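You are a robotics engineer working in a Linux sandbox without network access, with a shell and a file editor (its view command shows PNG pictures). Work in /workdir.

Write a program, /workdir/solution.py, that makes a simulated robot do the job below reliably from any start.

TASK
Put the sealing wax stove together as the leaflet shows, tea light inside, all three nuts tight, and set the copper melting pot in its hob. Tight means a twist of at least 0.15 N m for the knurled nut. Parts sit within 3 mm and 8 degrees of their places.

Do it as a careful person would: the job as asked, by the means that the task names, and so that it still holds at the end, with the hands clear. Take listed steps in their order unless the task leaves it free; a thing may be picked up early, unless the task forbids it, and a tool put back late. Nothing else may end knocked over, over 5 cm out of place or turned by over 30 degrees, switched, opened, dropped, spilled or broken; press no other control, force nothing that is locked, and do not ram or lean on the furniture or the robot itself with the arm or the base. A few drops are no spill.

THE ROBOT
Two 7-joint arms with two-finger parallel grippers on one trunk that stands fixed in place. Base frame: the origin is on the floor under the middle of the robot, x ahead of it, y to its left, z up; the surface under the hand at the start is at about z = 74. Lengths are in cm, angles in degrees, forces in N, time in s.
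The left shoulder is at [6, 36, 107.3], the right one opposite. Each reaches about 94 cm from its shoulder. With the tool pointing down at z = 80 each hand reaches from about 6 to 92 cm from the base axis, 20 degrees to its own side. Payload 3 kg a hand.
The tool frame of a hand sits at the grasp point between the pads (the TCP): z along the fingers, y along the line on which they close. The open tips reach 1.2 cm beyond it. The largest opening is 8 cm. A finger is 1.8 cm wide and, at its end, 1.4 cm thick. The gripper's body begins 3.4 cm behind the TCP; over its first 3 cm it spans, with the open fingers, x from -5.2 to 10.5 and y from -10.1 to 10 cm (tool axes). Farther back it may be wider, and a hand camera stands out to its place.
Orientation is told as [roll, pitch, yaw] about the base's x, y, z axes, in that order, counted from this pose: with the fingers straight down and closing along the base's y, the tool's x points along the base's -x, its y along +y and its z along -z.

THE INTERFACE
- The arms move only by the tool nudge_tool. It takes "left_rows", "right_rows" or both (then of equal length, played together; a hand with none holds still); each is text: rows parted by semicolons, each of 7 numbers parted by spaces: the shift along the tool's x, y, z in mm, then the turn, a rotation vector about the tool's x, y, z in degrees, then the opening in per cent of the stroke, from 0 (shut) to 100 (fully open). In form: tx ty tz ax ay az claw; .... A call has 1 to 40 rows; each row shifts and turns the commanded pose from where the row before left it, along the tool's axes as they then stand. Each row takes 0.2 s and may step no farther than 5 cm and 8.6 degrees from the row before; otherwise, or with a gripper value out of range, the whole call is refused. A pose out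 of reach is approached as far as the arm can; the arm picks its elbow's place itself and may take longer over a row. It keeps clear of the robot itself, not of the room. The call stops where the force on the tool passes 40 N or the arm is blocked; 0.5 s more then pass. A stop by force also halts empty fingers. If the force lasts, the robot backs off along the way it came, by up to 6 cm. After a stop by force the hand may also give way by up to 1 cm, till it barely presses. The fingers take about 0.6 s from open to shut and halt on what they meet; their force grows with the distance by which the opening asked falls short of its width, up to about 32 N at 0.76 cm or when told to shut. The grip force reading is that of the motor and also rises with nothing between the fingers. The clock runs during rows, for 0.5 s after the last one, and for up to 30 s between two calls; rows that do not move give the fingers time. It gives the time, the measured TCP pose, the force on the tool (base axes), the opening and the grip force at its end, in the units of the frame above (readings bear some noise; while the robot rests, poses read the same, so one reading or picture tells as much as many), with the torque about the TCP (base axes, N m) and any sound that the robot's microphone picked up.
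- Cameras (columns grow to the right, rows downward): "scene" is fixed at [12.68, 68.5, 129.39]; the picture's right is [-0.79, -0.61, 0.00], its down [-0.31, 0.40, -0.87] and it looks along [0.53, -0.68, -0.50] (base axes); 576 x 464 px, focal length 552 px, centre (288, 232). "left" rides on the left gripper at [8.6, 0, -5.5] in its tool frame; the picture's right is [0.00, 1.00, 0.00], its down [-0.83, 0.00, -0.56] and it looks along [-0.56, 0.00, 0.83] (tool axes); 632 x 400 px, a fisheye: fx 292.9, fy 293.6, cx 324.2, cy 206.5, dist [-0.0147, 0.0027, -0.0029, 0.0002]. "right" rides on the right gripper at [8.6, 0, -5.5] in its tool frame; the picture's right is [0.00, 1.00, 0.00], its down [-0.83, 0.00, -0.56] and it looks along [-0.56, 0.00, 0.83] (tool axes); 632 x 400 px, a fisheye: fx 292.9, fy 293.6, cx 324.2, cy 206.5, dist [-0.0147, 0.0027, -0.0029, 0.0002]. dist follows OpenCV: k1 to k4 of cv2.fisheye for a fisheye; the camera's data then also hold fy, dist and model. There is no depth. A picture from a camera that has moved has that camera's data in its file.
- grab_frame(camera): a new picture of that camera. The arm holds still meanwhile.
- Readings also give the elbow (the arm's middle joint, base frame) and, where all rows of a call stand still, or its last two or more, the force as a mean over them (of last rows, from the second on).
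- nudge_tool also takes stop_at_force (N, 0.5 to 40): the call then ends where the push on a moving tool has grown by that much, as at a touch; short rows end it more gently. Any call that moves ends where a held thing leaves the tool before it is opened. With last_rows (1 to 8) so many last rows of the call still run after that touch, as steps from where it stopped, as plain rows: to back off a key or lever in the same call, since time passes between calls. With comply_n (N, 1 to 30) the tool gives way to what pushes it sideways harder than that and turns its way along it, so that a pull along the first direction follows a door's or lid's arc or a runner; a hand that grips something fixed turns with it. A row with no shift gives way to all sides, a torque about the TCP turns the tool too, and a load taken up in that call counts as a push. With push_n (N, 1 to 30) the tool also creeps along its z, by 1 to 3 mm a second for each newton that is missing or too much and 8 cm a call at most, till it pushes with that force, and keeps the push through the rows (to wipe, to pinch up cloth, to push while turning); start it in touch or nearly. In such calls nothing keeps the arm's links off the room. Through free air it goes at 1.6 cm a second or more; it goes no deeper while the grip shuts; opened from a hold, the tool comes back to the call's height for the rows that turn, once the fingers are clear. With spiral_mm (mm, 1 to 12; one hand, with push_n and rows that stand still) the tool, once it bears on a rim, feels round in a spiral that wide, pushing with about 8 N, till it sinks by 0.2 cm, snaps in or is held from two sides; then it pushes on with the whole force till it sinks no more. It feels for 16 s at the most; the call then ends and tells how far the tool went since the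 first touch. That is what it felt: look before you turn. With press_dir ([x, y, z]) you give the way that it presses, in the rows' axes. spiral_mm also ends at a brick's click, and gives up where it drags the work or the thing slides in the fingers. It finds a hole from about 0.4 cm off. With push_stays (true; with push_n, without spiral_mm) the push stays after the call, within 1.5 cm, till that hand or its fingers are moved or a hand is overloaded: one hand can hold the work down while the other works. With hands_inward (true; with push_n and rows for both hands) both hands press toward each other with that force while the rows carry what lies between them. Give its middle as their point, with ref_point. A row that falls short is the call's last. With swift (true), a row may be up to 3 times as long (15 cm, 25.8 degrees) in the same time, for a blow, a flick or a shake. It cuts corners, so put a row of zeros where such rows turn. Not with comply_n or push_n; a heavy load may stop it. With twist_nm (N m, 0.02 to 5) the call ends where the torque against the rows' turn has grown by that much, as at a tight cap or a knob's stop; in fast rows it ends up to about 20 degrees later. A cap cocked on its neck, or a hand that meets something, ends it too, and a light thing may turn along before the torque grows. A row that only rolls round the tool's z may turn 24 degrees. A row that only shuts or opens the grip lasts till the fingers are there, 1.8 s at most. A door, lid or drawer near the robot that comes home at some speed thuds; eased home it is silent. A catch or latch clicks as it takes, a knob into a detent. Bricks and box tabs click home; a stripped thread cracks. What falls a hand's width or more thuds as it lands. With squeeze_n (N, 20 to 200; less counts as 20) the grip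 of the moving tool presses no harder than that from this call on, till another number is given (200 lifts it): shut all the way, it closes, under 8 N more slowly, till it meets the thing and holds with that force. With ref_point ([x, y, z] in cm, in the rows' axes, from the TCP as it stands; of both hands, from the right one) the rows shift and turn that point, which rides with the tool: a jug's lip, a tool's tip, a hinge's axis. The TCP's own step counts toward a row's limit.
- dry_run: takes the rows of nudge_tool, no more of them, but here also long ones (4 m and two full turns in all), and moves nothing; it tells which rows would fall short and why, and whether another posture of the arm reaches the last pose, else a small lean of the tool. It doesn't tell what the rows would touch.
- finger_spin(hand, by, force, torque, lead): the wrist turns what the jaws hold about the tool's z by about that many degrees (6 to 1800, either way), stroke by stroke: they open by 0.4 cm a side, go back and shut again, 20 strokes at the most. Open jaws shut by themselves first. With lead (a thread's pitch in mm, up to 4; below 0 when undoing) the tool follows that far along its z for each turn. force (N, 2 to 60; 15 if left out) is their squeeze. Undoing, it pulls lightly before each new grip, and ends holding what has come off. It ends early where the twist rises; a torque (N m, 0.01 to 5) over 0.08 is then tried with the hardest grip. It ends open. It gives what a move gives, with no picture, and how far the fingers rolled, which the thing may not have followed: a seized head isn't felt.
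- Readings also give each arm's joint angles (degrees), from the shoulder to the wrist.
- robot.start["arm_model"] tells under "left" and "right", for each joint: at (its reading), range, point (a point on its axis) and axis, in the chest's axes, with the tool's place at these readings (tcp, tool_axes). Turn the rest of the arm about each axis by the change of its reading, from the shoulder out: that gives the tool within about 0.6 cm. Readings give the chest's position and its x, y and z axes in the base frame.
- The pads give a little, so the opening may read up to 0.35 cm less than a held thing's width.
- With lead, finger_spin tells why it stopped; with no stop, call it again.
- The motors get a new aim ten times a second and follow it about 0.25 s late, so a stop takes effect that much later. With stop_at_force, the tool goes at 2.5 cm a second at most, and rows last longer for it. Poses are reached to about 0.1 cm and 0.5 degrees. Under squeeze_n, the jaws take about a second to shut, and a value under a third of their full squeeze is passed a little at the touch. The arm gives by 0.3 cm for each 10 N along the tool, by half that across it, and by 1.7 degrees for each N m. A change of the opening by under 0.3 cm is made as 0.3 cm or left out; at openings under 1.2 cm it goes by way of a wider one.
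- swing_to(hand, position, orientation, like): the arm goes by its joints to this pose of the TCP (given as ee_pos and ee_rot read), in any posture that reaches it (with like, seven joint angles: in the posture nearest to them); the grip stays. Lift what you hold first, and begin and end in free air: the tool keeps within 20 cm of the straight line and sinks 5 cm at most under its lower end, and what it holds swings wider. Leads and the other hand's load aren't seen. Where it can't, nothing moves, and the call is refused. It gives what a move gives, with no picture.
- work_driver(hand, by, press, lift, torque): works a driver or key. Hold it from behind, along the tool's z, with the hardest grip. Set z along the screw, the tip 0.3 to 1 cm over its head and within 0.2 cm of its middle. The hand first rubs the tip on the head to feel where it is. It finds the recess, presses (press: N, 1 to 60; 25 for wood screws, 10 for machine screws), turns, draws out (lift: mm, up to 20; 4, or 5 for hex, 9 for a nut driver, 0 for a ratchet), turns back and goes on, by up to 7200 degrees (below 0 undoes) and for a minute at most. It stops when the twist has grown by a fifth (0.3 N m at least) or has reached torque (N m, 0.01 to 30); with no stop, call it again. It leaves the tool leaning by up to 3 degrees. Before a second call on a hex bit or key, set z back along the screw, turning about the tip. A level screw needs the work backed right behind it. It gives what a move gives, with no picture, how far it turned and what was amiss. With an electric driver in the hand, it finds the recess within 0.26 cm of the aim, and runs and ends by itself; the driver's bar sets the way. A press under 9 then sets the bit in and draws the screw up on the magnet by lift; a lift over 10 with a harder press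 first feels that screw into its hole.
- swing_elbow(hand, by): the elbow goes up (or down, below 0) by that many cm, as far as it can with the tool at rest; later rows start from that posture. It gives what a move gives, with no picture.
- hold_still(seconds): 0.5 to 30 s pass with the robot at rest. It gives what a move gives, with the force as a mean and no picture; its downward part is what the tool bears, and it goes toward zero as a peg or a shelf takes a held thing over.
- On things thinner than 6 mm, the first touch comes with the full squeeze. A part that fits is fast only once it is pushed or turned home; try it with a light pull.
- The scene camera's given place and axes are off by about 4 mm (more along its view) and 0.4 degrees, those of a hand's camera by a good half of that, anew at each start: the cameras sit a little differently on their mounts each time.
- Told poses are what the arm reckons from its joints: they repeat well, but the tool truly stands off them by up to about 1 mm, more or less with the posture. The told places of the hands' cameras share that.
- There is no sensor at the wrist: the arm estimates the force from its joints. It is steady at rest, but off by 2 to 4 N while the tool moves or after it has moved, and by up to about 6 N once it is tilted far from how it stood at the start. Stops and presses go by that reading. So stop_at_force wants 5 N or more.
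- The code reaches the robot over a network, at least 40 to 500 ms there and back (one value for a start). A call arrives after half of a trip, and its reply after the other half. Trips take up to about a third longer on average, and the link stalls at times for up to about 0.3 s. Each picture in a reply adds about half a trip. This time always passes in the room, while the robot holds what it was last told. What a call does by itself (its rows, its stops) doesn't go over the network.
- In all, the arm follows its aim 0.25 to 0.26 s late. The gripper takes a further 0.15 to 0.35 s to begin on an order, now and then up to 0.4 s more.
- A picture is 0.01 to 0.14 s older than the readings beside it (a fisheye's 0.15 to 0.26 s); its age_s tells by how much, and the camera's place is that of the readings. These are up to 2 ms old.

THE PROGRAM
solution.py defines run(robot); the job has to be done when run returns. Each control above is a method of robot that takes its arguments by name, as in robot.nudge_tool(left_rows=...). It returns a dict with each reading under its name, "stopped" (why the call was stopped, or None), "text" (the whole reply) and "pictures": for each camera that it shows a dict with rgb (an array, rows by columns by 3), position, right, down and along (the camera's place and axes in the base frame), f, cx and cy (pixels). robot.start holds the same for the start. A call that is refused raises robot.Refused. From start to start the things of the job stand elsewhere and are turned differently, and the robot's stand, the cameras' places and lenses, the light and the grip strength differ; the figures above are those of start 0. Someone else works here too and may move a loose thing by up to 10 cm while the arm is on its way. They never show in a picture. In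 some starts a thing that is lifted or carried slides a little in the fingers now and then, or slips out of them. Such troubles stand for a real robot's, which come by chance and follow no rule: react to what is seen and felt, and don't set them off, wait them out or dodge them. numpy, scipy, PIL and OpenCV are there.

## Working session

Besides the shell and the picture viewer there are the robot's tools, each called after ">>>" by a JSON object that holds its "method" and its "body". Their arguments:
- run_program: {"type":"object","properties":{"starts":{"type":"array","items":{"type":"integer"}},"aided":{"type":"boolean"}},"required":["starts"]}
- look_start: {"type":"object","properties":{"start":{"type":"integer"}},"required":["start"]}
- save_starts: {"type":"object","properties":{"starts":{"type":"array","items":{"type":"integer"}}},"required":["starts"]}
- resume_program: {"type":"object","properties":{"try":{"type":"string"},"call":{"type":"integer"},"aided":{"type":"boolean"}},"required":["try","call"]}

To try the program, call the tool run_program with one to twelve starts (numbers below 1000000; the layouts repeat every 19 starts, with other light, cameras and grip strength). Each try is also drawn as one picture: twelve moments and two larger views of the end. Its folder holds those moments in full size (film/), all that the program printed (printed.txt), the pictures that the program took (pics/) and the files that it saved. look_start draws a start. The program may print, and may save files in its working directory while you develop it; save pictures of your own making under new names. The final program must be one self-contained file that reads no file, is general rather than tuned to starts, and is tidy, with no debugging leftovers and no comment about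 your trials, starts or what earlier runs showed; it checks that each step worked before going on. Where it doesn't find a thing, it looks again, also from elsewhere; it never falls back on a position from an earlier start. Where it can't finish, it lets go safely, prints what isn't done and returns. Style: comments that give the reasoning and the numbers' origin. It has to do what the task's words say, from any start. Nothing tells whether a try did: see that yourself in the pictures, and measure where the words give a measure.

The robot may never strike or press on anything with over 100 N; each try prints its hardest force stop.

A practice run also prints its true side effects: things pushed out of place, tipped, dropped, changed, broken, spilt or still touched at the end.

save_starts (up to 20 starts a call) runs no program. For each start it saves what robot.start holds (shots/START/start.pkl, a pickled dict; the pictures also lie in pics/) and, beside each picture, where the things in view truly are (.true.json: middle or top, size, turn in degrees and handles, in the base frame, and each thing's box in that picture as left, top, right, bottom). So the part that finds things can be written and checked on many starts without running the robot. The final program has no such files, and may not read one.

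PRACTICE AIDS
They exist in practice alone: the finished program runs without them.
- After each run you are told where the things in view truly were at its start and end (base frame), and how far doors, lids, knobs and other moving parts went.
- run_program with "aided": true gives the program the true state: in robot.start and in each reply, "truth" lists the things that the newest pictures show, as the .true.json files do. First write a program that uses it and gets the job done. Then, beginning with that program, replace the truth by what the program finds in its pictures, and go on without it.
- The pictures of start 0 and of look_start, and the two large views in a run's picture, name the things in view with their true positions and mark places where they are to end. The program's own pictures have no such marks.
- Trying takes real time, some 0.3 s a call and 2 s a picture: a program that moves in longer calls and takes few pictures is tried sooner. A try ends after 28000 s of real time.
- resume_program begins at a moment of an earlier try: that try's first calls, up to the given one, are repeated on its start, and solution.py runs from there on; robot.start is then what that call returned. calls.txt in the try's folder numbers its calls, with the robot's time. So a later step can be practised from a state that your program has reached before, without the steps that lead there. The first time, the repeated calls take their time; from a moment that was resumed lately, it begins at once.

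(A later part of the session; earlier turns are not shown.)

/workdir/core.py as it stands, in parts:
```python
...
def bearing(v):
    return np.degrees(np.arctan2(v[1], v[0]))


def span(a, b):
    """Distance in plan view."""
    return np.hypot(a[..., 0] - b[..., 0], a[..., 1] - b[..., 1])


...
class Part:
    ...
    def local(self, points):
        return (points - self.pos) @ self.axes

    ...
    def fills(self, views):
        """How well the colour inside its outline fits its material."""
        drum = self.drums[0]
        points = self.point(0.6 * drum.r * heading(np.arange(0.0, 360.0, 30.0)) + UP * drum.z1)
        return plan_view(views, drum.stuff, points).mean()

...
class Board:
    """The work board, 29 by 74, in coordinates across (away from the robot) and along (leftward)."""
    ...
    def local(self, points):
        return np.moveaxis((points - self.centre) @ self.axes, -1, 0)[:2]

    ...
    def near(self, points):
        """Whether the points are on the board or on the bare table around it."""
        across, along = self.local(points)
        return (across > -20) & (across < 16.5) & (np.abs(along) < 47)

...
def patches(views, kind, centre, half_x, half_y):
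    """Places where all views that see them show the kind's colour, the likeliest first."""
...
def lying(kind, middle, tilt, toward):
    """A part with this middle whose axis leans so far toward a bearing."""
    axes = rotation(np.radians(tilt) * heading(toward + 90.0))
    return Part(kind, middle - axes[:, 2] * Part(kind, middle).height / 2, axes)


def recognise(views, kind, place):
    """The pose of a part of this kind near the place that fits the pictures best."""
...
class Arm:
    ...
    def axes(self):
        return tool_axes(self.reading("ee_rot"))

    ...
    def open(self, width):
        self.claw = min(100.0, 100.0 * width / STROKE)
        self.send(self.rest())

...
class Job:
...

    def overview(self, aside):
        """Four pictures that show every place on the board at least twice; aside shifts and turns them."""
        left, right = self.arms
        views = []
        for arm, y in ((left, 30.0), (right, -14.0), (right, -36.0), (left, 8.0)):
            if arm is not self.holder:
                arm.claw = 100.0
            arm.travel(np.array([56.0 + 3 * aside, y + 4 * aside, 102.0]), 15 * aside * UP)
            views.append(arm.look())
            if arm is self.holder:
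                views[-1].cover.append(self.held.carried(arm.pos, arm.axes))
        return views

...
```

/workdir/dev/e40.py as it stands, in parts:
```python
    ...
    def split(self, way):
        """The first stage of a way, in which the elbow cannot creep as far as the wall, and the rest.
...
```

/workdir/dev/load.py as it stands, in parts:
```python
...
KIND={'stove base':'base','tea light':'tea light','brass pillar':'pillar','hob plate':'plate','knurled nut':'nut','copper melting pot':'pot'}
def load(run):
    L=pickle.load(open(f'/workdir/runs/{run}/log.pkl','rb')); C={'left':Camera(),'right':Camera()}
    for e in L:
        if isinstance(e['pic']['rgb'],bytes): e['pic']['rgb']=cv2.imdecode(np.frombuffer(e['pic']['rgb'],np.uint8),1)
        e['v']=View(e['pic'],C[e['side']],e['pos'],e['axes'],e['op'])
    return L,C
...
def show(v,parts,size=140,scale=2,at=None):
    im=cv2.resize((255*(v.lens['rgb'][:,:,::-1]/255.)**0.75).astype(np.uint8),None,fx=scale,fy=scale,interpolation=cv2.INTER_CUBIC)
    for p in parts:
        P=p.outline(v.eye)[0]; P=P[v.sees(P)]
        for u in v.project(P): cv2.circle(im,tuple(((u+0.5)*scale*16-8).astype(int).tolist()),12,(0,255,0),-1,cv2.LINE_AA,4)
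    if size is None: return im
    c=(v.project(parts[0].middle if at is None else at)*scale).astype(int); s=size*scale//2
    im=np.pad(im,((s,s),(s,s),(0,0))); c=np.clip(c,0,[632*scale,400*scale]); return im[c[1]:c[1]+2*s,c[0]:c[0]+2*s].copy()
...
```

```bash
cd /workdir && cut -c1-220 runs/053_start92/trace.txt
```

```text
 392.8   elbow left [28.49, 26.02, 128.82]
 397.7   elbow left [26.51, 28.59, 131.61]
 402.5   elbow left [25.2, 24.09, 130.9]
 408.1   elbow left [27.83, 26.8, 129.8]
 431.8   elbow right [26.51, -30.11, 132.0]
 436.4   elbow right [25.8, -26.19, 131.4]
 441.9 calib [array([-0.14,  0.02, -0.06, -0.07,  0.31, -0.04]), array([-0.32, -0.04, -0.13, -0.03,  0.33, -0.  ])] err [-0.   -0.01  0.05] tilt 0/0 dyaw 0.3
 441.9 survey pla(63,17|0.85) pot(78,-26|0.94) nut(65,-20|0.90) nut(75,-8|0.82) nut(71,-35|0.82) pil(51,25|0.80)
 441.9 == pillar 2 call 50
 441.9   elbow right [26.6, -26.32, 130.7]
 478.9  examine left pillar [51.46 25.09 74.  ] err [ 0.06 -0.01  0.  ] tilt 0/0
 478.9  pick pillar [51.46 25.09 77.8 ] [  0   0 345]
 492.7  picked, hover support 0.90
 504.3  watch pic 23 op 1.28  err [ 0.05 -0.1   0.05] tilt 0/0
 504.3  locate 0.91 err [ 0.05 -0.08  0.05] tilt 0/0 dyaw -0.1
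 509.3   #77 STOP row 11 (left hand): fo 
 512.5   feel True left 5.28 [-0.6  0.1  0. ] [0.03 0.11 0.06]
 512.5  watch pic 24 op 1.28  err [ 0.02 -0.09  0.03] tilt 0/0
 512.5   #79 STOP row 4 (left hand): for 
 515.1   feel True left 5.23 [ 0.2  0.2 -1.1] [-0.02  0.09  0.16]
 515.1  watch pic 25 op 1.28  err [-0.01 -0.09 -0.02] tilt 0/0
 537.4  watch pic 26 op 1.28  err [ 0.05 -0.09  0.  ] tilt 0/0
 537.4  lowered True [56.9  -0.46 80.87] [  0.   -0.2 -29.2] high 0.00
 549.9  inspect left 0.83 [61.51 -0.92] 55 err [ 0.01 -0.02  0.05] tilt 0/0 dyaw -0.3
 549.9  confirm ('pillar', 1) True 0.73 [ 0.13  0.52 -0.03]
 549.9 == pillar 3 call 88
 549.9 !! MISHAP in take no pillar is to be seen pic 28 call 88 [(array([61.78, -2.49, 91.98]), array([  0.3,   0. , -73.6]), 2.38), (array([ 56.03, -36.  , 101.98]), array([0. , 0. , 0.1]), 7.95)]
 549.9   elbow left [27.39, 25.51, 129.61]
 566.6 survey pla(63,17|0.79) pot(78,-26|0.95) nut(65,-20|0.86) nut(75,-8|0.79) nut(71,-35|0.73)
 566.6 !! MISHAP in take no pillar is to be seen pic 32 call 98 [(array([ 56.  ,   7.96, 102.02]), array([ 0.1, -0.1, -0.3]), 8.0), (array([ 55.97, -35.98, 102.01]), array([ 0. , -0.1, -0.4]), 7.95)]
 594.1 survey pla(63,17|0.79) pot(78,-26|0.86) nut(65,-20|0.92) nut(71,-35|0.88) nut(75,-8|0.80) pil(80,7|0.78 t90)
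 615.4  examine left pillar [80.03  7.21 75.55] err [ 0.06 -0.13  0.05] tilt 90/90
 615.4  pick pillar [80.88  9.39 76.39] [  0.    -8.   -10.63]
 631.1  picked, hover support 0.96
 636.4  watch pic 40 op 4.58  err [-0.01 -0.09 -0.01] tilt 90/90
 638.9   #125 STOP row 8 (left hand): for 
 641.8   feel True left 0.32 [ 0.4  0.5 -1.6] [-0.15  0.13  0.12]
 645.5  stood at [77.58  9.81 78.76]
 652.1  examine left pillar [77.19  7.41 75.56] err [ 0.02 -0.1   0.05] tilt 90/90
 652.1  pick pillar [76.89 11.34 76.55] [  0.   -24.   274.29]
 652.1   elbow left [34.8, 29.2, 121.11]
 668.2  picked, hover support 0.89
 681.8  watch pic 44 op 1.22  err [-0.06 -0.08  0.01] tilt 0/1
 684.3   #146 STOP row 8 (left hand): for 
 687.3   feel True left 0.32 [ 2.5 -1.8 -1.6] [-0.11  0.21 -0.23]
 691.0  stood at [75.16 10.79 81.3 ]
 701.1  examine left pillar [75.06  9.78 74.9 ] err [ 0.06 -0.02  0.  ] tilt 0/0
 701.1  pick pillar [75.06  9.78 78.7 ] [  0   0 345]
 701.1   elbow left [33.09, 27.61, 123.4]
 716.0  picked, hover support 0.94
 724.1  watch pic 48 op 1.33  err [ 0.06 -0.08  0.02] tilt 0/1
 724.1  locate 0.84 err [ 0.02 -0.02  0.05] tilt 0/0 dyaw -0.6
 729.0   #169 STOP row 27 (left hand): fo 
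 735.5   feel True left 0.28 [ 0.4 -0.1  0.2] [0.13 0.08 0.19]
 735.5  watch pic 49 op 1.33  err [ 0.09 -0.09  0.03] tilt 0/0
 735.5  lowered True [63.38 -5.09 80.98] [  0.3   0.2 -30. ] high 0.03
 747.1  inspect left 0.85 [61.47 -0.91] 54 err [ 0.07 -0.01  0.05] tilt 0/0 dyaw -0.6
 747.1  confirm ('pillar', 2) True 0.80 [-0.04  0.04  0.03]
```

View /workdir/runs/053_start92/film.png

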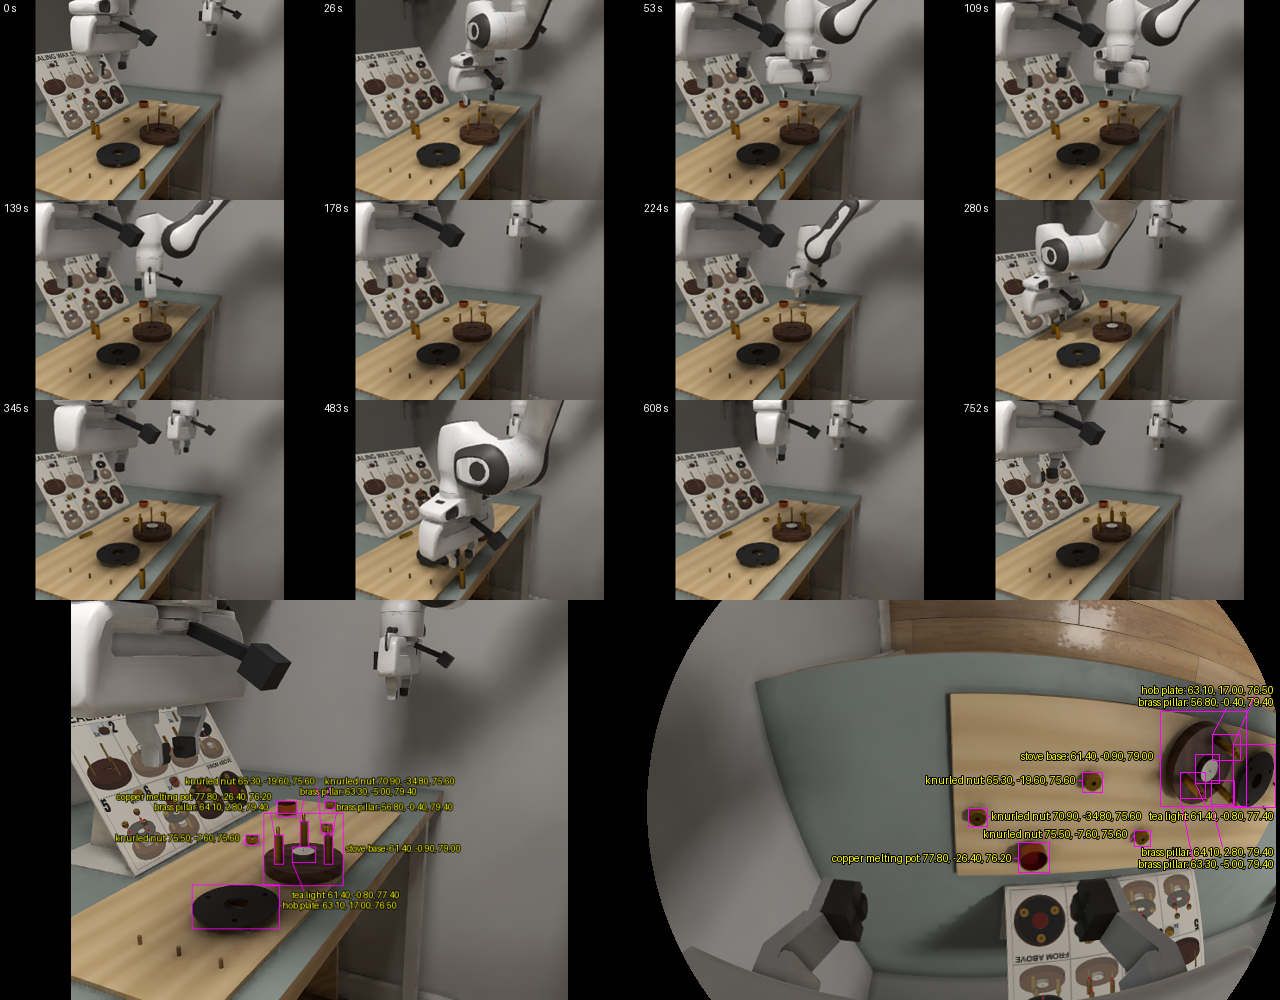

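```bash
cd /workdir && sed -n 140,441p src/b_vision.py; cat dev/load.py
```

```text
            faces = (np.array([drum.z0, drum.z1]) - eye[2]) / (ray[:, 2:] + 1e-9)
            enter, leave = np.maximum(mid - half, faces.min(1)), np.minimum(mid + half, faces.max(1))
            hidden |= (enter < leave) & ((enter < 0.995) | (owner is not None and drum.stuff == stuff))
        return hidden


# ---------------------------------------------------------------- pictures

LENS = np.array([8.6, 0.0, -5.5])       # a hand camera's place in the tool frame, as given
_cos, _sin = np.cos(np.radians(34.29)), np.sin(np.radians(34.29))
LENS_AXES = np.array([[0, 1, 0], [-_cos, 0, -_sin], [-_sin, 0, _cos]]).T

# Colours are taken relative to the pine board's, which removes a camera's cast and gain.
# Brass that mirrors the lamp burns out to white, so a fourth channel holds the blue without glare.
# Each material has a mix of the channels that falls when its outline is crossed outward.
SIGNALS = {"brass": (0.5, 0.5, 0, -1), "copper": (1, -0.5, -0.5, 0), "wax": (0, 0.3, 0.5, 0),
           "walnut": (0, -0.5, -0.5, 0), "iron": (-1, 0, 0, 0), "lip": (0, 1, 0, 0), "any": (0, 0, 0, 0)}


def ramp(value, none, full):
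    return np.clip((value - none) / (full - none), 0, 1)


class Camera:
    """What has been learnt about one hand camera: its true seat and the board's colour in it."""

    def __init__(self):
        self.error = np.zeros(6)        # shift and rotation vector, in the tool frame
        self.pine = None


class View:
    """A picture with the pose of the hand that took it."""

    def __init__(self, picture, camera, tcp, axes, opening):
        self.lens, self.camera, self.tcp, self.axes, self.opening = picture, camera, tcp, axes, opening
        self.cover = []                 # parts known to be in the way
        rgb = picture["rgb"].astype(np.float32)
        self.image = np.dstack([rgb, rgb[..., 2] * (1 - 0.85 * ramp(rgb[..., :2].min(-1), 215, 245))])
        if camera.pine is None:         # the board fills most of the place in front of the robot
            place = np.stack(np.meshgrid(np.arange(62.0, 82), np.arange(-25.0, 25), [BOARD]), -1).reshape(-1, 3)
            camera.pine = np.median(self.sample(self.image, self.project(place[self.sees(place)])), 0)
        self.image /= camera.pine
        self.maps = {}

    @property
    def eye(self):
        return self.tcp + self.axes @ (LENS + self.camera.error[:3])

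    def project(self, points):
        c = (points - self.eye) @ (self.axes @ rotation(self.camera.error[3:]) @ LENS_AXES)
        r = np.hypot(c[..., 0], c[..., 1]) + 1e-9
        t = np.arctan2(r, c[..., 2])
        bent = t * np.polyval([*self.lens["dist"][::-1], 1.0], t * t) / r
        return np.stack([self.lens["cx"] + self.lens["f"] * bent * c[..., 0],
                         self.lens["cy"] + self.lens["fy"] * bent * c[..., 1]], -1)

    def sees(self, points):
        """Whether points lie in the lit part of the fisheye picture, and not behind the hand."""
        u, v = np.moveaxis(self.project(points), -1, 0)
        seen = (v > 3) & (v < 352) & (np.hypot(u - self.lens["cx"], v - self.lens["cy"]) < 295)
        ray = (points - self.tcp) @ self.axes - LENS + 1e-9
        for box in finger_boxes(self.opening):
            ends = (box - LENS) / ray[..., None, :]
            enter, leave = ends.min(-2).max(-1), ends.max(-2).min(-1)
            seen &= (enter > leave) | (enter > 0.99)
        for part in self.cover:
            hidden = part.hides(part.local(self.eye), part.local(points).reshape(-1, 3), None, None)
            seen &= ~hidden.reshape(seen.shape)
        return seen

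    @staticmethod
    def sample(image, uv):
        flat = uv.reshape(len(uv), -1, 2).astype(np.float32)
        values = cv2.remap(image, flat, None, cv2.INTER_LINEAR, borderMode=cv2.BORDER_REPLICATE)
        return values.reshape(uv.shape[:-1] + image.shape[2:])

    def likeness(self, stuff):
        """From 0 to 1, how well each pixel's colour fits a material.

        Relative to the board, green/red and blue/red are 0.8 and 0.25 for brass, 0.2 to 0.5 and
        0.2 for copper, 0.8 and 0.8 for walnut, 1.15 and 1.6 for the plate, 1.14 and 1.43 for
        wax, 1.25 and 1.6 for the table. Plate, table and wax differ in red: 0.3, 0.6, 1.15.
        """
        if not self.maps:
            red, green, blue, matt = cv2.split(cv2.GaussianBlur(self.image, (0, 0), 1.0) + 0.01)
            green, blue = green / red, blue / red
            self.maps = {
                "pine": ramp(blue, 0.7, 0.85) * ramp(blue, 1.35, 1.2) * ramp(green, 0.88, 0.94),
                "brass": ramp(matt / red, 0.8, 0.45) * ramp(green, 0.55, 0.68),
                "copper": ramp(blue, 0.9, 0.6) * ramp(green, 0.75, 0.6),
                "walnut": ramp(blue, 0.4, 0.6) * ramp(green, 0.97, 0.88) * ramp(red, 0.9, 0.7),
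                "iron": ramp(blue, 1.15, 1.35) * ramp(red, 0.6, 0.4),
                "wax": ramp(blue, 1.1, 1.25) * ramp(green, 1.24, 1.18) * ramp(red, 0.5, 0.7),
            }
        return self.maps[stuff]

    def edges(self, uv, normal, stuff, reach):
        """Looks along each normal for the steepest edge; gives its offset and whether there is one."""
        t = np.arange(-reach - 1, reach + 1.01, 0.5)
        side = normal[:, None, ::-1] * (1, -1)
        line = uv[:, None] + t[:, None] * normal[:, None]
        colour = sum(self.sample(self.image, line + k * side) for k in (-1, 0, 1)) / 3
        change = -2 * gaussian_filter1d(colour, 1.6, axis=1, order=1, mode="nearest")
        fall = np.einsum("ntc,nc->nt", change, np.array([SIGNALS[s] for s in stuff]))
        steep = np.linalg.norm(change[..., :3], axis=2) / np.sqrt(3)
        fall = np.where((stuff == "any")[:, None], steep, np.sqrt(steep * np.maximum(fall, 0)))
        i = (fall * (1 - 0.4 * (t / (reach + 1)) ** 2))[:, 2:-2].argmax(1) + 2
        before, peak, after = (fall[np.arange(len(uv)), i + k] for k in (-1, 0, 1))
        offset = t[i] + np.clip(0.25 * (before - after) / np.minimum(before - 2 * peak + after, -1e-6), -0.5, 0.5)
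        return offset, (peak > np.where(stuff == "wax", 0.045, 0.025)) & (np.abs(offset) < reach)


def finger_boxes(opening):
    """The two fingers as boxes in the tool frame: tips 1.4 thick, shanks wider and farther out."""
    gap = opening / 2
    right = [np.array([(-0.95, gap, -0.7), (0.95, gap + 1.45, 1.25)]),
             np.array([(-1.15, gap + 0.4, -3.4), (1.15, gap + 2.8, -0.7)])]
    return right + [np.sort(box * (1, -1, 1), axis=0) for box in right]


# Expected errors (cm and radians) of a first guess; they say what a fit may change.
FLAT = np.array([2, 2, 1e-3, 1e-4, 1e-4, 0.3])          # stands on a known surface
LOOSE = np.array([2, 2, 1, 0.4, 0.4, 0.3])
SEATING = np.array([0.4] * 3 + [0.005] * 3)            # a camera on its mount, as given


def fit(guess, views, doubt, reaches=(9, 6, 4, 3, 2, 2), frame=np.eye(3), calibrate=False):
    """Moves a part till its outline lies on the edges in the pictures.

    Each round looks for edges within a reach of so many pixels and takes a robust Gauss-Newton
    step. With calibrate, the seat of the views' camera is solved for along with the part.
    """
    part, moved, camera = guess.placed(guess.pos, guess.axes), np.zeros(6), views[0].camera
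    for reach in reaches:
        slopes, offsets, shares, middle = [], [], [], part.middle
        for view in views:
            points, along, out, stuff = part.outline(view.eye)
            seen = view.sees(points)
            if seen.sum() < 8:
                continue
            points, along, out, stuff = points[seen], along[seen], out[seen], stuff[seen]
            uv = view.project(points)
            shift = np.stack([view.project(points + 1e-3 * e) - uv for e in np.eye(3)], -1) / 1e-3
            normal = unit(np.einsum("nij,nj->ni", shift, along))[:, ::-1] * (1, -1)
            slope = np.einsum("ni,nij->nj", normal, shift)
            outward = np.where(np.sum(slope * out, 1) < 0, -1.0, 1.0)[:, None]
            offset, found = view.edges(uv, normal * outward, stuff, reach)
            slope = slope * outward
            slopes.append(np.hstack([slope @ frame, np.cross(points - middle, slope) @ frame,
                                     -slope @ view.axes, -np.cross(points - view.eye, slope) @ view.axes])[found])
            offsets.append(offset[found])
            shares.append((np.sum(found & (np.abs(offset) < 1.2)), len(offset)))
        if not shares:
            part.support = 0.0
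            break
        size = 12 if calibrate else 6
        slope, offset = np.vstack(slopes)[:, :size], np.concatenate(offsets)
        prior, so_far = np.r_[doubt, SEATING][:size] ** -2.0, np.r_[moved, camera.error][:size]
        step = np.zeros(size)
        for scale in (reach, reach / 2, reach / 4):
            weighted = slope.T / (1 + ((offset - slope @ step) / scale) ** 2)
            step = np.linalg.solve(weighted @ slope + np.diag(prior), weighted @ offset - prior * so_far)
        moved += step[:6]
        turn = rotation(frame @ step[3:6])
        part = part.placed(middle + frame @ step[:3] + turn @ (part.pos - middle), turn @ part.axes)
        part.support = np.sum(shares, 0)[0] / (np.sum(shares, 0)[1] + 5)
        if calibrate:
            camera.error = camera.error + step[6:]
    return part


def plan_view(views, stuff, cells):
    """How well the material's colour fits at each cell, as a mean of the views that see it."""
    seen = np.array([view.sees(cells) for view in views])
    values = np.array([view.sample(view.likeness(stuff), view.project(cells)) for view in views])
    return ((seen * values).sum(0) / np.maximum(seen.sum(0), min(2, len(views)))).astype(np.float32)


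CELL = 0.25


def cells_around(centre, half_x, half_y, z):
    x, y = np.arange(-half_x, half_x, CELL) + centre[0], np.arange(-half_y, half_y, CELL) + centre[1]
    return np.stack(np.meshgrid(x, y, [z], indexing="ij"), -1)[:, :, 0]


def disc(radius):
    return cv2.getStructuringElement(cv2.MORPH_ELLIPSE, (2 * int(radius / CELL) + 1,) * 2)


# The plate comes on two bars that are part of the board: 8 long, 0.8 wide and 5 apart.
RACK, RACK_HEIGHT = (-5.9, 18.0), 1.4


class Board:
    """The work board, 29 by 74, in coordinates across (away from the robot) and along (leftward)."""

    def __init__(self, views):
        cells = cells_around((72, -3), 24, 58, BOARD)
        pine = cv2.morphologyEx((plan_view(views, "pine", cells) > 0.45).astype(np.uint8), cv2.MORPH_OPEN, disc(0.75))
        count, labels, stats, _ = cv2.connectedComponentsWithStats(pine)
        if count < 2 or stats[1:, cv2.CC_STAT_AREA].max() * CELL ** 2 < 1000:
            raise Mishap("the work board is not to be seen")
        top = cells[labels == 1 + stats[1:, cv2.CC_STAT_AREA].argmax()][:, :2].astype(np.float32)
        centre, _, angle = cv2.minAreaRect(top)
        self.centre, self.axes = at_height(centre, 0), about_z(nearest(angle, 0, 90))

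    def local(self, points):
        return np.moveaxis((points - self.centre) @ self.axes, -1, 0)[:2]

    def point(self, across, along):
        return self.centre + np.stack(np.broadcast_arrays(across, along, BOARD), -1) @ self.axes.T

    def inset(self, points):
        """How far inside the board's edges the points lie."""
        across, along = self.local(points)
        return np.minimum(14.5 - np.abs(across), 37.0 - np.abs(along))

    def near(self, points):
        """Whether the points are on the board or on the bare table around it."""
        across, along = self.local(points)
        return (across > -20) & (across < 16.5) & (np.abs(along) < 47)

    def floor(self, points):
        """The height that the hand must stay over."""
        across, along = self.local(points)
        height = np.where(self.inset(points) > -0.3, BOARD, TABLE)
        bars = (np.abs(np.abs(along - RACK[1]) - 2.5) < 0.7) & (np.abs(across - RACK[0]) < 4.3)
        height = np.where(bars, BOARD + RACK_HEIGHT, height)
        height = np.maximum(height, TABLE + 1.4 * (across - 15.5))  # the leaflet slopes up behind the board
        return np.where(np.abs(along) > 52, TABLE + 50, height)     # the wall, and other work

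    def fittings(self):
        """The bars and pegs as columns. The bars' tops are left to floor, so that tips may end just over them."""
        bars = [(*self.point(RACK[0] + u, RACK[1] + v)[:2], BOARD + RACK_HEIGHT - 0.2, 0.4)
                for u in np.arange(-3.5, 3.6, 0.7) for v in (-2.5, 2.5)]
        return bars + [(*self.point(u, 29.0)[:2], BOARD + 1.4, 0.5) for u in (-11.0, -5.0, 1.0)]


# For each kind: its material, the height at which to look for it and the radius it fills there.
PATCHES = {"base": ("walnut", BOARD + DECK, 5.5), "plate": ("iron", BOARD + 1.5, 5.0),
           "hob": ("iron", BOARD + HOB, 5.0), "tea light": ("wax", BOARD + 1.4, 1.3),
           "pot": ("copper", BOARD + 1.6, 1.5),
           "nut": ("brass", BOARD + 0.5, 0.75), "pillar": ("brass", BOARD + 0.5, 0.45)}


def patches(views, kind, centre, half_x, half_y):
    """Places where all views that see them show the kind's colour, the likeliest first."""
    stuff, z, radius = PATCHES[kind]
    cells = cells_around(centre, half_x, half_y, z)
    kernel = disc(radius).astype(np.float32)
    score = cv2.filter2D(plan_view(views, stuff, cells), -1, kernel / kernel.sum(), borderType=cv2.BORDER_CONSTANT)
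    score = cv2.GaussianBlur(score, (0, 0), 1.5)
    peaks = (score > 0.3) & (score == maximum_filter(score, len(kernel) + 4))
    return cells[peaks][np.argsort(-score[peaks])]


def with_yaw(part, views):
    """Turns the base or the plate so that its studs or holes lie where the pictures show them."""
    angles = np.arange(0.0, 360.0, 2.0)
    score = np.zeros(len(angles))
    for view in views:
        if part.kind != "plate":
            points = part.pos + 4.6 * heading(angles)[:, None] + np.linspace(DECK + 0.5, STUD_TIP, 12)[:, None] * UP
            value = view.sample(view.likeness("brass"), view.project(points)).mean(1)
        else:
            points = part.pos + np.linspace(4.45, 4.75, 3)[:, None] * heading(angles)[:, None] + 0.4 * UP
            value = np.log(view.sample(view.image, view.project(points)).mean((1, 2)) + 0.02)
            value = np.abs(value - gaussian_filter1d(value, 8, mode="wrap"))
        score += gaussian_filter1d(value * view.sees(points[:, -1]), 1.5, mode="wrap")
    return part.placed(part.pos, about_z(angles[score.reshape(3, -1).sum(0).argmax()]))


def lying(kind, middle, tilt, toward):
    """A part with this middle whose axis leans so far toward a bearing."""
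    axes = rotation(np.radians(tilt) * heading(toward + 90.0))
    return Part(kind, middle - axes[:, 2] * Part(kind, middle).height / 2, axes)


def recognise(views, kind, place):
    """The pose of a part of this kind near the place that fits the pictures best."""
    if kind in ("base", "plate"):
        found = []
        for z in (BOARD, BOARD + RACK_HEIGHT)[:1 + (kind == "plate")]:
            rim = fit(Part(kind, at_height(place, z), drums=DRUMS[kind][:1], holes=[]), views, FLAT, (14, 9, 5))
            found.append(fit(with_yaw(Part(kind, rim.pos), views), views, LOOSE, (5, 4, 3, 2, 2)))
        return max(found, key=lambda p: p.support)
    half = Part(kind, place).height / 2
    standing = max((fit(Part(kind, at_height(place, z)), views, FLAT) for z in (BOARD, TABLE)), key=lambda p: p.support)
    if standing.support > 0.8:
        return standing
    if kind == "pillar":
        guesses = [lying(kind, at_height(place + aside * heading(a), BOARD + 0.4), 90, a)
                   for a in range(0, 180, 20) for aside in (-1.2, 0, 1.2)]      # the colour may peak near an end
    else:       # propped on the board's edge, on its side, or upside down
        guesses = [lying(kind, at_height(place, BOARD + half - 0.4), 35, a) for a in range(0, 360, 90)]
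        guesses += [lying(kind, at_height(place, BOARD + standing.radius), 90, a) for a in range(0, 360, 45)]
        guesses.append(lying(kind, at_height(place, BOARD + half), 180, 0))
    other = max((fit(g, views, LOOSE, (9, 7, 5, 4, 3, 2, 2)) for g in [standing] + guesses), key=lambda p: p.support)
    return other if other.support > standing.support + 0.1 and other.tilt > 8 else standing

import sys,pickle,glob,time,os
sys.path.insert(0,'/workdir/dev')
from mont import mont
exec(open('/workdir/src/a_head.py').read()+open('/workdir/src/b_vision.py').read())
np.set_printoptions(precision=2,suppress=True,linewidth=200)
KIND={'stove base':'base','tea light':'tea light','brass pillar':'pillar','hob plate':'plate','knurled nut':'nut','copper melting pot':'pot'}
def load(run):
    L=pickle.load(open(f'/workdir/runs/{run}/log.pkl','rb')); C={'left':Camera(),'right':Camera()}
    for e in L:
        if isinstance(e['pic']['rgb'],bytes): e['pic']['rgb']=cv2.imdecode(np.frombuffer(e['pic']['rgb'],np.uint8),1)
        e['v']=View(e['pic'],C[e['side']],e['pos'],e['axes'],e['op'])
    return L,C
def truth(e,kind,near=None):
    T=[t for t in e['truth'] or [] if KIND.get(t['name'])==kind]
    if near is not None: T.sort(key=lambda t:np.linalg.norm(np.array(t['centre'])-near))
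    return T
def show(v,parts,size=140,scale=2,at=None):
    im=cv2.resize((255*(v.lens['rgb'][:,:,::-1]/255.)**0.75).astype(np.uint8),None,fx=scale,fy=scale,interpolation=cv2.INTER_CUBIC)
    for p in parts:
        P=p.outline(v.eye)[0]; P=P[v.sees(P)]
        for u in v.project(P): cv2.circle(im,tuple(((u+0.5)*scale*16-8).astype(int).tolist()),12,(0,255,0),-1,cv2.LINE_AA,4)
    if size is None: return im
    c=(v.project(parts[0].middle if at is None else at)*scale).astype(int); s=size*scale//2
    im=np.pad(im,((s,s),(s,s),(0,0))); c=np.clip(c,0,[632*scale,400*scale]); return im[c[1]:c[1]+2*s,c[0]:c[0]+2*s].copy()
def calib(L,C,verbose=False):
    S=[e['v'] for e in L if e['tag']=='survey']
    b=recognise(S,'base',patches(S,'base',np.array([70,-3.]),24,54)[0]); out=[]
    for s in ('left','right'):
        V=[e['v'] for e in L if e['tag']=='calib' and e['side']==s]
        q=fit(b.placed(at_height(b.pos,BOARD),about_z(b.yaw)),V,np.array([2,2,1e-3,.03,.03,.3]),(10,8,6,4,3,2,2,2),calibrate=True); out.append(q)
        T=truth(L[0],'base')[0]
        if verbose: print('  ',s,len(V),'sup %.2f'%q.support,q.pos-T['centre']+[0,0,4.1],'tilt %.1f dyaw %.1f'%(q.tilt,(q.yaw-T['yaw']-90+60)%120-60),C[s].error[:3],np.degrees(C[s].error[3:]))
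    return S,out
```

```bash
cd /workdir && cat > dev/t48.py <<'EOF'
exec(open('dev/load.py').read())
L,C=load('053_start92')
for s in C: 
    e=[e for e in L if e['side']==s][-1]; C[s].error=e['err']
ov=[i for i,e in enumerate(L) if e['tag']=='overview']; print(ov)
for a in (29,33):
    V=[L[i]['v'] for i in range(a,a+4)]
    B=Board(V); print(B.centre,bearing(B.axes[:,0]))
    pl=patches(V,'pillar',B.centre,24,50)
    for p in pl[:25]: print(p,B.local(p),B.near(p))
    t=[t for t in L[a]['truth'] if 'pillar' in t['name']]; print([(x['centre'],x['tilt']) for x in t])
    for p in pl:
        if span(p,np.array([80,9.4]))<3:
            for k in('nut','pillar'):
                r=recognise(V,k,p); print(k,r.middle,r.tilt,r.support)
    g=lying('pillar',np.array([80.5,9.4,75.55]),90,79)
    cv2.imwrite(f'pics/t48_{a}.png',np.hstack([show(v,[g],100,3) for v in V]))
cv2.imwrite('pics/t48.png',np.vstack([cv2.imread(f'pics/t48_{a}.png') for a in (29,33)]))
EOF
python dev/t48.py
```

```text
[0, 1, 2, 3, 4, 5, 6, 7, 29, 30, 31, 32, 33, 34, 35, 36]
[69.   -1.13  0.  ] 0.0
[ 71.   -34.88  75.4 ] [  2.   -33.75] True
[ 65.25 -19.63  75.4 ] [ -3.75 -18.5 ] True
[75.5  -7.63 75.4 ] [ 6.5 -6.5] True
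[80.    8.12 75.4 ] [11.    9.25] True
[66.5   1.62 75.4 ] [-2.5   2.75] True
[67.5  -2.63 75.4 ] [-1.5 -1.5] True
[58.75 -6.13 75.4 ] [-10.25  -5.  ] True
[58.25  3.87 75.4 ] [-10.75   5.  ] True
[ 77.25 -24.88  75.4 ] [  8.25 -23.75] True
[([64.1, 2.8, 79.4], 0), ([56.9, -0.4, 79.4], 0), ([80.4, 9.6, 75.5], 90)]
nut [80.07  8.3  75.55] 132.3543599649282 0.7352941176470589
pillar [80.36  9.5  75.45] 84.71123880043874 0.7028571428571428
[69.   -1.25  0.  ] 0.0
[ 65.25 -19.75  75.4 ] [ -3.75 -18.5 ] True
[ 71.  -35.   75.4] [  2.   -33.75] True
[75.25 -7.75 75.4 ] [ 6.25 -6.5 ] True
[80.   8.  75.4] [11.    9.25] True
[66.25  1.75 75.4 ] [-2.75  3.  ] True
[67.  -3.  75.4] [-2.   -1.75] True
[65.75  0.5  75.4 ] [-3.25  1.75] True
[57.5  3.  75.4] [-11.5    4.25] True
[ 76.5 -27.5  75.4] [  7.5  -26.25] True
[58.  -3.  75.4] [-11.    -1.75] True
[([64.1, 2.8, 79.4], 0), ([56.9, -0.4, 79.4], 0), ([80.4, 9.6, 75.5], 90)]
nut [80.06  8.31 75.62] 132.57242067720608 0.7075471698113207
pillar [80.28  9.49 75.57] 90.54338413514937 0.782608695652174
```

View /workdir/pics/t48.png

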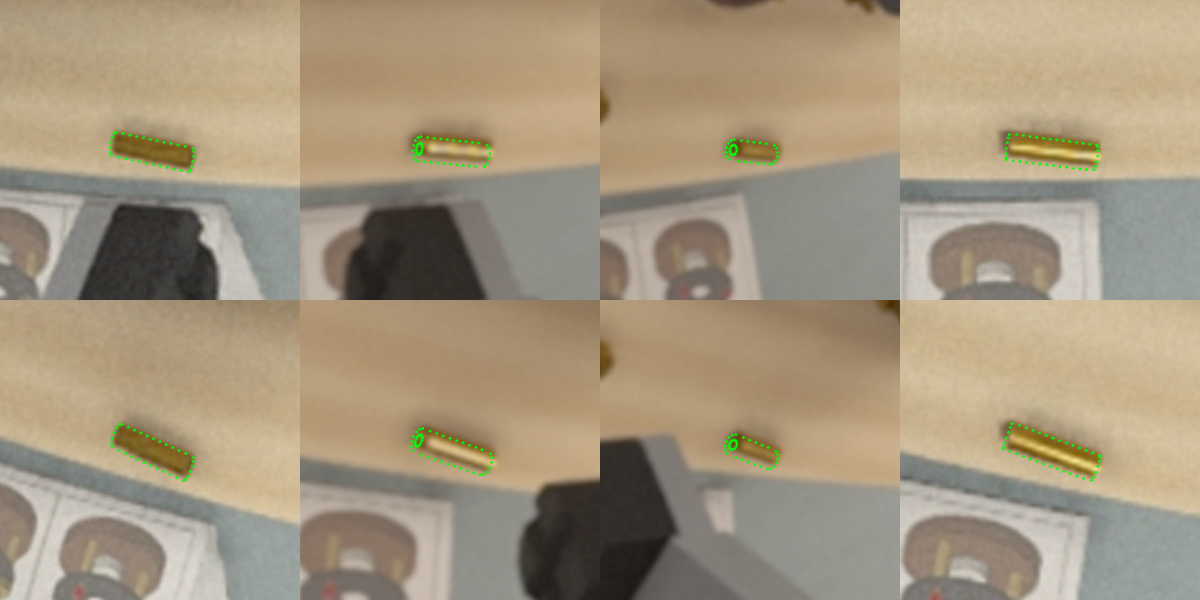

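```bash
cd /workdir && nproc && cat > dev/t49.py <<'EOF'
exec(open('dev/load.py').read())
from multiprocessing import Pool
def one(run):
    try: L,C=load(run)
    except Exception as e: return []
    ov=[i for i,e in enumerate(L) if e.get('tag')=='overview']; out=[]
    first=True
    for a in range(0,len(ov)-3,4):
        E=[L[i] for i in ov[a:a+4]]
        if ov[a+3]-ov[a]!=3 or not E[0]['truth']: continue
        for s in C:
            nx=[e for e in L[ov[a]:] if e['side']==s and e['err'].any()]
            if nx: C[s].error=nx[0]['err']
        V=[e['v'] for e in E]
        T={}
        for e in E:
            for t in e['truth']:
                if KIND.get(t['name']) in('nut','pillar') and t['centre'][2]<78: T[tuple(np.round(t['centre'],0))]=t
        odd=[t for t in T.values() if t['tilt']>8]
        todo=odd+(list(T.values()) if first else []); first=False
        if not todo: continue
        pl=patches(V,'pillar',np.array([70,-3.]),24,50)
        for t in todo:
            for p in pl[span(pl,np.array(t['centre']))<2.8]:
                r={k:recognise(V,k,p) for k in('nut','pillar')}
                out.append((run,KIND[t['name']],t['tilt'],r['nut'].support,r['nut'].fills(V),r['nut'].tilt,r['pillar'].support,r['pillar'].fills(V),r['pillar'].tilt))
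    return out
runs=[d.split('/')[1] for d in sorted(glob.glob('runs/0[2-5]*/log.pkl'))]
print(len(runs))
with Pool(4) as P: R=sum(P.map(one,runs,1),[])
pickle.dump(R,open('dev/t49.pkl','wb'))
EOF
OMP_NUM_THREADS=1 OPENBLAS_NUM_THREADS=1 timeout 570 python dev/t49.py; echo rc $?
```

```text
2
49
rc 0
```

```bash
cd /workdir && cat > dev/t50.py <<'EOF'
import pickle,numpy as np
np.set_printoptions(precision=2,suppress=True,linewidth=200)
R=pickle.load(open('dev/t49.pkl','rb'))
for k in('nut','pillar'):
    for odd in(0,1):
        A=np.array([r[3:] for r in R if r[1]==k and (r[2]>8)==odd]); print(k,'odd' if odd else 'upright',len(A))
        if not len(A): continue
        for n,c in(('nut sup',0),('nut fill',1),('pil sup',3),('pil fill',4)): print('   ',n,np.percentile(A[:,c],[0,5,25,50,75,95,100]))
        print('    pil-nut',np.percentile(A[:,3]-A[:,0],[0,5,25,50,75,95,100]))
        print('    prod pil-nut',np.percentile(A[:,3]*A[:,4]-A[:,0]*A[:,1],[0,5,25,50,75,95,100]))
for r in R:
    if r[2]>8: print(r[:3],np.array(r[3:]))
EOF
python dev/t50.py
```

```text
nut upright 127
    nut sup [0.5  0.63 0.77 0.84 0.91 0.96 0.97]
    nut fill [0.7  0.75 0.86 0.93 0.96 0.99 1.  ]
    pil sup [0.22 0.29 0.34 0.38 0.42 0.47 0.53]
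    pil fill [0.   0.   0.25 0.51 0.77 0.91 0.99]
    pil-nut [-0.71 -0.63 -0.54 -0.46 -0.37 -0.24 -0.07]
    prod pil-nut [-0.9  -0.83 -0.68 -0.57 -0.43 -0.31 -0.14]
nut odd 43
    nut sup [0.58 0.69 0.79 0.84 0.87 0.94 0.95]
    nut fill [0.66 0.73 0.81 0.88 0.96 0.98 0.98]
    pil sup [0.3  0.32 0.33 0.37 0.41 0.49 0.5 ]
    pil fill [0.   0.   0.06 0.36 0.65 0.87 0.91]
    pil-nut [-0.59 -0.56 -0.51 -0.47 -0.39 -0.25 -0.23]
    prod pil-nut [-0.86 -0.82 -0.7  -0.56 -0.46 -0.33 -0.29]
pillar upright 140
    nut sup [0.33 0.4  0.45 0.49 0.54 0.58 0.67]
    nut fill [0.   0.16 0.32 0.44 0.54 0.62 0.7 ]
    pil sup [0.4  0.48 0.73 0.79 0.84 0.9  0.97]
    pil fill [0.05 0.27 0.46 0.66 0.79 0.93 0.98]
    pil-nut [-0.15  0.02  0.22  0.29  0.35  0.45  0.51]
    prod pil-nut [-0.26 -0.05  0.11  0.3   0.49  0.62  0.69]
pillar odd 68
    nut sup [0.33 0.39 0.47 0.61 0.68 0.73 0.76]
    nut fill [0.05 0.16 0.32 0.43 0.53 0.73 0.89]
    pil sup [0.44 0.64 0.74 0.78 0.82 0.87 0.9 ]
    pil fill [0.06 0.35 0.43 0.53 0.7  0.87 0.92]
    pil-nut [-0.05  0.    0.08  0.21  0.3   0.43  0.51]
    prod pil-nut [-0.3  -0.05  0.08  0.19  0.31  0.52  0.68]
('020_start13', 'pillar', 90) [  0.66   0.43 127.79   0.76   0.37  89.04]
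('020_start13', 'pillar', 90) [ 0.67  0.22 41.95  0.75  0.36 88.73]
('020_start13', 'pillar', 180) [ 0.44  0.41 96.98  0.75  0.66  0.  ]
('020_start13', 'pillar', 90) [ 0.56  0.41 33.56  0.78  0.43 89.03]
('020_start13', 'pillar', 90) [  0.65   0.34 131.76   0.87   0.49  90.87]
('020_start13', 'pillar', 90) [  0.67   0.35 132.85   0.85   0.47  90.92]
('020_start13', 'pillar', 90) [ 0.68  0.35 50.46  0.86  0.36 88.47]
('020_start13', 'pillar', 90) [ 0.44  0.05 39.08  0.44  0.22 87.13]
('020_start13', 'pillar', 90) [ 0.47  0.07 41.78  0.48  0.06 81.72]
('020_start13', 'pillar', 90) [ 0.35  0.08 41.06  0.5   0.36 69.73]
('020_start2', 'pillar', 90) [ 0.63  0.27 59.9   0.76  0.48 85.7 ]
('020_start2', 'pillar', 180) [ 0.35  0.56 93.36  0.81  0.88  0.  ]
('020_start2', 'pillar', 180) [  0.42   0.33 120.53   0.9    0.91   0.  ]
('020_start2', 'pillar', 180) [ 0.39  0.57 97.59  0.9   0.92  0.  ]
('020_start2', 'pillar', 180) [ 0.39  0.52 95.8   0.82  0.85  0.  ]
('020_start2', 'pillar', 180) [ 0.45  0.48 69.76  0.85  0.86  0.  ]
('020_start2', 'pillar', 180) [ 0.43  0.5  63.35  0.86  0.89  0.  ]
('020_start2', 'pillar', 90) [ 0.47  0.77 61.72  0.77  0.82 91.02]
('020_start2', 'pillar', 90) [ 0.49  0.65 85.54  0.78  0.82 90.24]
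('020_start2', 'pillar', 90) [ 0.5   0.64 81.92  0.8   0.82 90.12]
('020_start2', 'nut', 90) [ 0.91  0.75 91.84  0.46  0.75 58.34]
('020_start2', 'pillar', 90) [ 0.47  0.53 66.28  0.79  0.79 90.91]
('020_start2', 'nut', 90) [  0.87   0.75  93.04   0.45   0.2  109.51]
('020_start6', 'pillar', 90) [ 0.68  0.42 69.91  0.84  0.8  90.17]
('020_start6', 'pillar', 90) [ 0.66  0.51 67.75  0.84  0.8  90.24]
('020_start6', 'pillar', 90) [  0.45   0.89 104.84   0.75   0.79  90.06]
('020_start6', 'pillar', 90) [  0.5    0.75 101.76   0.62   0.52  92.66]
('020_start6', 'pillar', 90) [  0.47   0.5  106.22   0.69   0.63  89.72]
('020_start6', 'pillar', 90) [  0.51   0.69 110.83   0.74   0.58  90.75]
('020_start7', 'pillar', 90) [  0.69   0.47 128.89   0.78   0.48  91.03]
('020_start7', 'pillar', 90) [  0.71   0.24 132.84   0.76   0.54  88.69]
('020_start7', 'pillar', 180) [ 0.52  0.53 87.55  0.82  0.58  0.  ]
('020_start7', 'pillar', 180) [ 0.5   0.69 93.81  0.8   0.55  0.  ]
('020_start7', 'pillar', 180) [ 0.52  0.66 89.22  0.82  0.63  0.  ]
('020_start7', 'pillar', 180) [ 0.48  0.51 91.96  0.82  0.64  0.  ]
('020_start7', 'nut', 90) [ 0.95  0.96 93.45  0.49  0.7  49.62]
('020_start7', 'nut', 90) [ 0.88  0.95 93.21  0.5   0.67 47.54]
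('021_start13', 'pillar', 90) [ 0.72  0.17 49.58  0.75  0.46 90.44]
('021_start13', 'pillar', 90) [  0.67   0.39 131.44   0.73   0.42  80.97]
('021_start13', 'pillar', 90) [ 0.72  0.16 51.09  0.8   0.37 90.35]
('021_start13', 'pillar', 180) [  0.52   0.43 130.29   0.79   0.7    0.  ]
('021_start13', 'pillar', 180) [  0.49   0.45 121.     0.73   0.71   0.  ]
('021_start13', 'pillar', 90) [ 0.68  0.72 55.8   0.67  0.28 95.99]
('021_start13', 'pillar', 180) [  0.47   0.45 127.65   0.71   0.69   0.  ]
('021_start13', 'pillar', 90) [ 0.62  0.73 57.48  0.7   0.45 92.91]
('021_start13', 'pillar', 180) [ 0.44  0.56 97.04  0.75  0.67  0.  ]
('021_start13', 'pillar', 90) [ 0.54  0.64 57.17  0.74  0.39 92.24]
('021_start13', 'pillar', 180) [ 0.46  0.35 84.03  0.73  0.68  0.  ]
('021_start13', 'pillar', 90) [  0.69   0.26 129.13   0.73   0.37  83.25]
('021_start13', 'pillar', 180) [ 0.5   0.43 88.78  0.74  0.68  0.  ]
('021_start13', 'pillar', 180) [ 0.46  0.45 91.68  0.78  0.81  0.  ]
('021_start13', 'pillar', 90) [  0.73   0.46 130.43   0.75   0.4   95.77]
('021_start13', 'pillar', 180) [0.33 0.49 0.   0.75 0.82 0.  ]
('021_start13', 'pillar', 180) [ 0.44  0.4  98.83  0.75  0.84  0.  ]
('021_start2', 'pillar', 90) [ 0.62  0.24 61.96  0.73  0.48 82.98]
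('021_start2', 'pillar', 90) [ 0.65  0.2  52.59  0.82  0.52 89.28]
('021_start2', 'pillar', 90) [  0.62   0.62 124.94   0.84   0.5   90.34]
('021_start2', 'pillar', 90) [ 0.62  0.5  54.53  0.84  0.49 89.75]
('021_start2', 'pillar', 90) [  0.64   0.65 124.7    0.85   0.51  90.17]
('021_start2', 'nut', 180) [  0.88   0.98 176.09   0.37   0.83  68.05]
('021_start2', 'pillar', 90) [ 0.63  0.38 53.69  0.85  0.54 90.57]
('021_start2', 'pillar', 90) [ 0.61  0.37 59.72  0.85  0.54 90.59]
('021_start2', 'nut', 90) [ 0.94  0.76 92.27  0.46  0.74 57.93]
('021_start7', 'nut', 180) [  0.83   0.98 175.31   0.37   0.24  67.53]
('021_start7', 'nut', 90) [ 0.73  0.79 86.53  0.41  0.48 45.11]
('021_start7', 'pillar', 90) [  0.74   0.28 131.47   0.8    0.49  90.27]
('021_start7', 'pillar', 90) [ 0.74  0.27 49.94  0.82  0.47 89.86]
('021_start7', 'pillar', 90) [ 0.67  0.44 59.15  0.79  0.57 90.51]
('021_start7', 'pillar', 90) [  0.66   0.45 123.1    0.79   0.57  90.66]
('022_start18', 'nut', 34) [  0.58   0.88  23.75   0.34   0.56 124.39]
('022_start18', 'nut', 34) [  0.58   0.88  23.75   0.34   0.56 124.39]
('031_start50', 'nut', 49) [ 0.94  0.98 51.32  0.44  0.36 47.75]
('031_start50', 'nut', 49) [ 0.88  0.88 51.81  0.37  0.3  75.85]
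('031_start50', 'nut', 49) [ 0.94  0.98 51.32  0.44  0.36 47.75]
('031_start50', 'nut', 49) [ 0.88  0.88 51.81  0.37  0.3  75.85]
('033_start75', 'nut', 34) [  0.84   0.88  38.28   0.33   0.5  108.97]
('033_start75', 'nut', 34) [  0.84   0.88  38.28   0.33   0.5  108.97]
('039_start75', 'nut', 34) [  0.82   0.98 148.92   0.33   0.05  59.94]
('039_start75', 'nut', 34) [  0.82   0.98 148.92   0.33   0.05  59.94]
('039_start81', 'pillar', 90) [  0.68   0.35 143.35   0.9    0.37  91.11]
('039_start81', 'pillar', 90) [  0.72   0.4  136.26   0.75   0.43  90.09]
('039_start88', 'nut', 49) [ 0.81  0.95 58.23  0.41  0.65 41.06]
('039_start88', 'nut', 49) [ 0.85  0.84 59.16  0.34  0.7  55.88]
('039_start88', 'nut', 49) [ 0.81  0.95 58.23  0.41  0.65 41.06]
('039_start88', 'nut', 49) [ 0.85  0.84 59.16  0.34  0.7  55.88]
('048_start88', 'nut', 49) [ 0.86  0.98 49.47  0.3   0.05  0.  ]
('048_start88', 'nut', 49) [ 0.86  0.85 52.61  0.33  0.   75.54]
('048_start88', 'nut', 49) [ 0.86  0.98 49.47  0.3   0.05  0.  ]
('048_start88', 'nut', 49) [ 0.86  0.85 52.61  0.33  0.   75.54]
('051_start69', 'nut', 49) [ 0.9   0.97 56.8   0.32  0.07  0.  ]
('051_start69', 'nut', 49) [ 0.86  0.86 58.09  0.38  0.45 51.18]
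('051_start69', 'nut', 49) [ 0.9   0.97 56.8   0.32  0.07  0.  ]
('051_start69', 'nut', 49) [ 0.86  0.86 58.09  0.38  0.45 51.18]
('051_start80', 'nut', 49) [ 0.84  0.76 52.12  0.42  0.49  0.  ]
('051_start80', 'nut', 49) [ 0.84  0.76 52.12  0.42  0.49  0.  ]
('051_start80', 'nut', 180) [  0.69   0.91  17.61   0.38   0.88 117.2 ]
('051_start80', 'nut', 134) [ 0.74  0.83 36.8   0.37  0.    0.  ]
('051_start80', 'nut', 134) [ 0.77  0.72 48.43  0.37  0.    0.  ]
('051_start80', 'nut', 134) [ 0.7   0.77 38.08  0.37  0.    0.  ]
('051_start80', 'nut', 134) [ 0.73  0.66 60.84  0.37  0.    0.  ]
('051_start80', 'nut', 134) [  0.73   0.72  36.02   0.5    0.32 109.57]
('051_start80', 'nut', 134) [ 0.84  0.74 43.6   0.37  0.    0.  ]
('051_start88', 'nut', 49) [ 0.79  0.94 44.75  0.4   0.17 71.27]
('051_start88', 'nut', 49) [  0.8    0.84  58.39   0.33   0.91 109.83]
('051_start88', 'nut', 49) [ 0.79  0.94 44.75  0.4   0.17 71.27]
('051_start88', 'nut', 49) [  0.8    0.84  58.39   0.33   0.91 109.83]
('053_start92', 'pillar', 90) [  0.73   0.28 132.06   0.78   0.43  88.  ]
('053_start92', 'pillar', 90) [  0.73   0.28 132.06   0.78   0.43  88.  ]
('053_start92', 'pillar', 90) [  0.76   0.27 133.47   0.71   0.34  85.04]
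('053_start92', 'pillar', 90) [  0.75   0.25 134.18   0.74   0.37  79.59]
('053_start92', 'pillar', 90) [  0.71   0.35 132.57   0.78   0.41  90.54]
```

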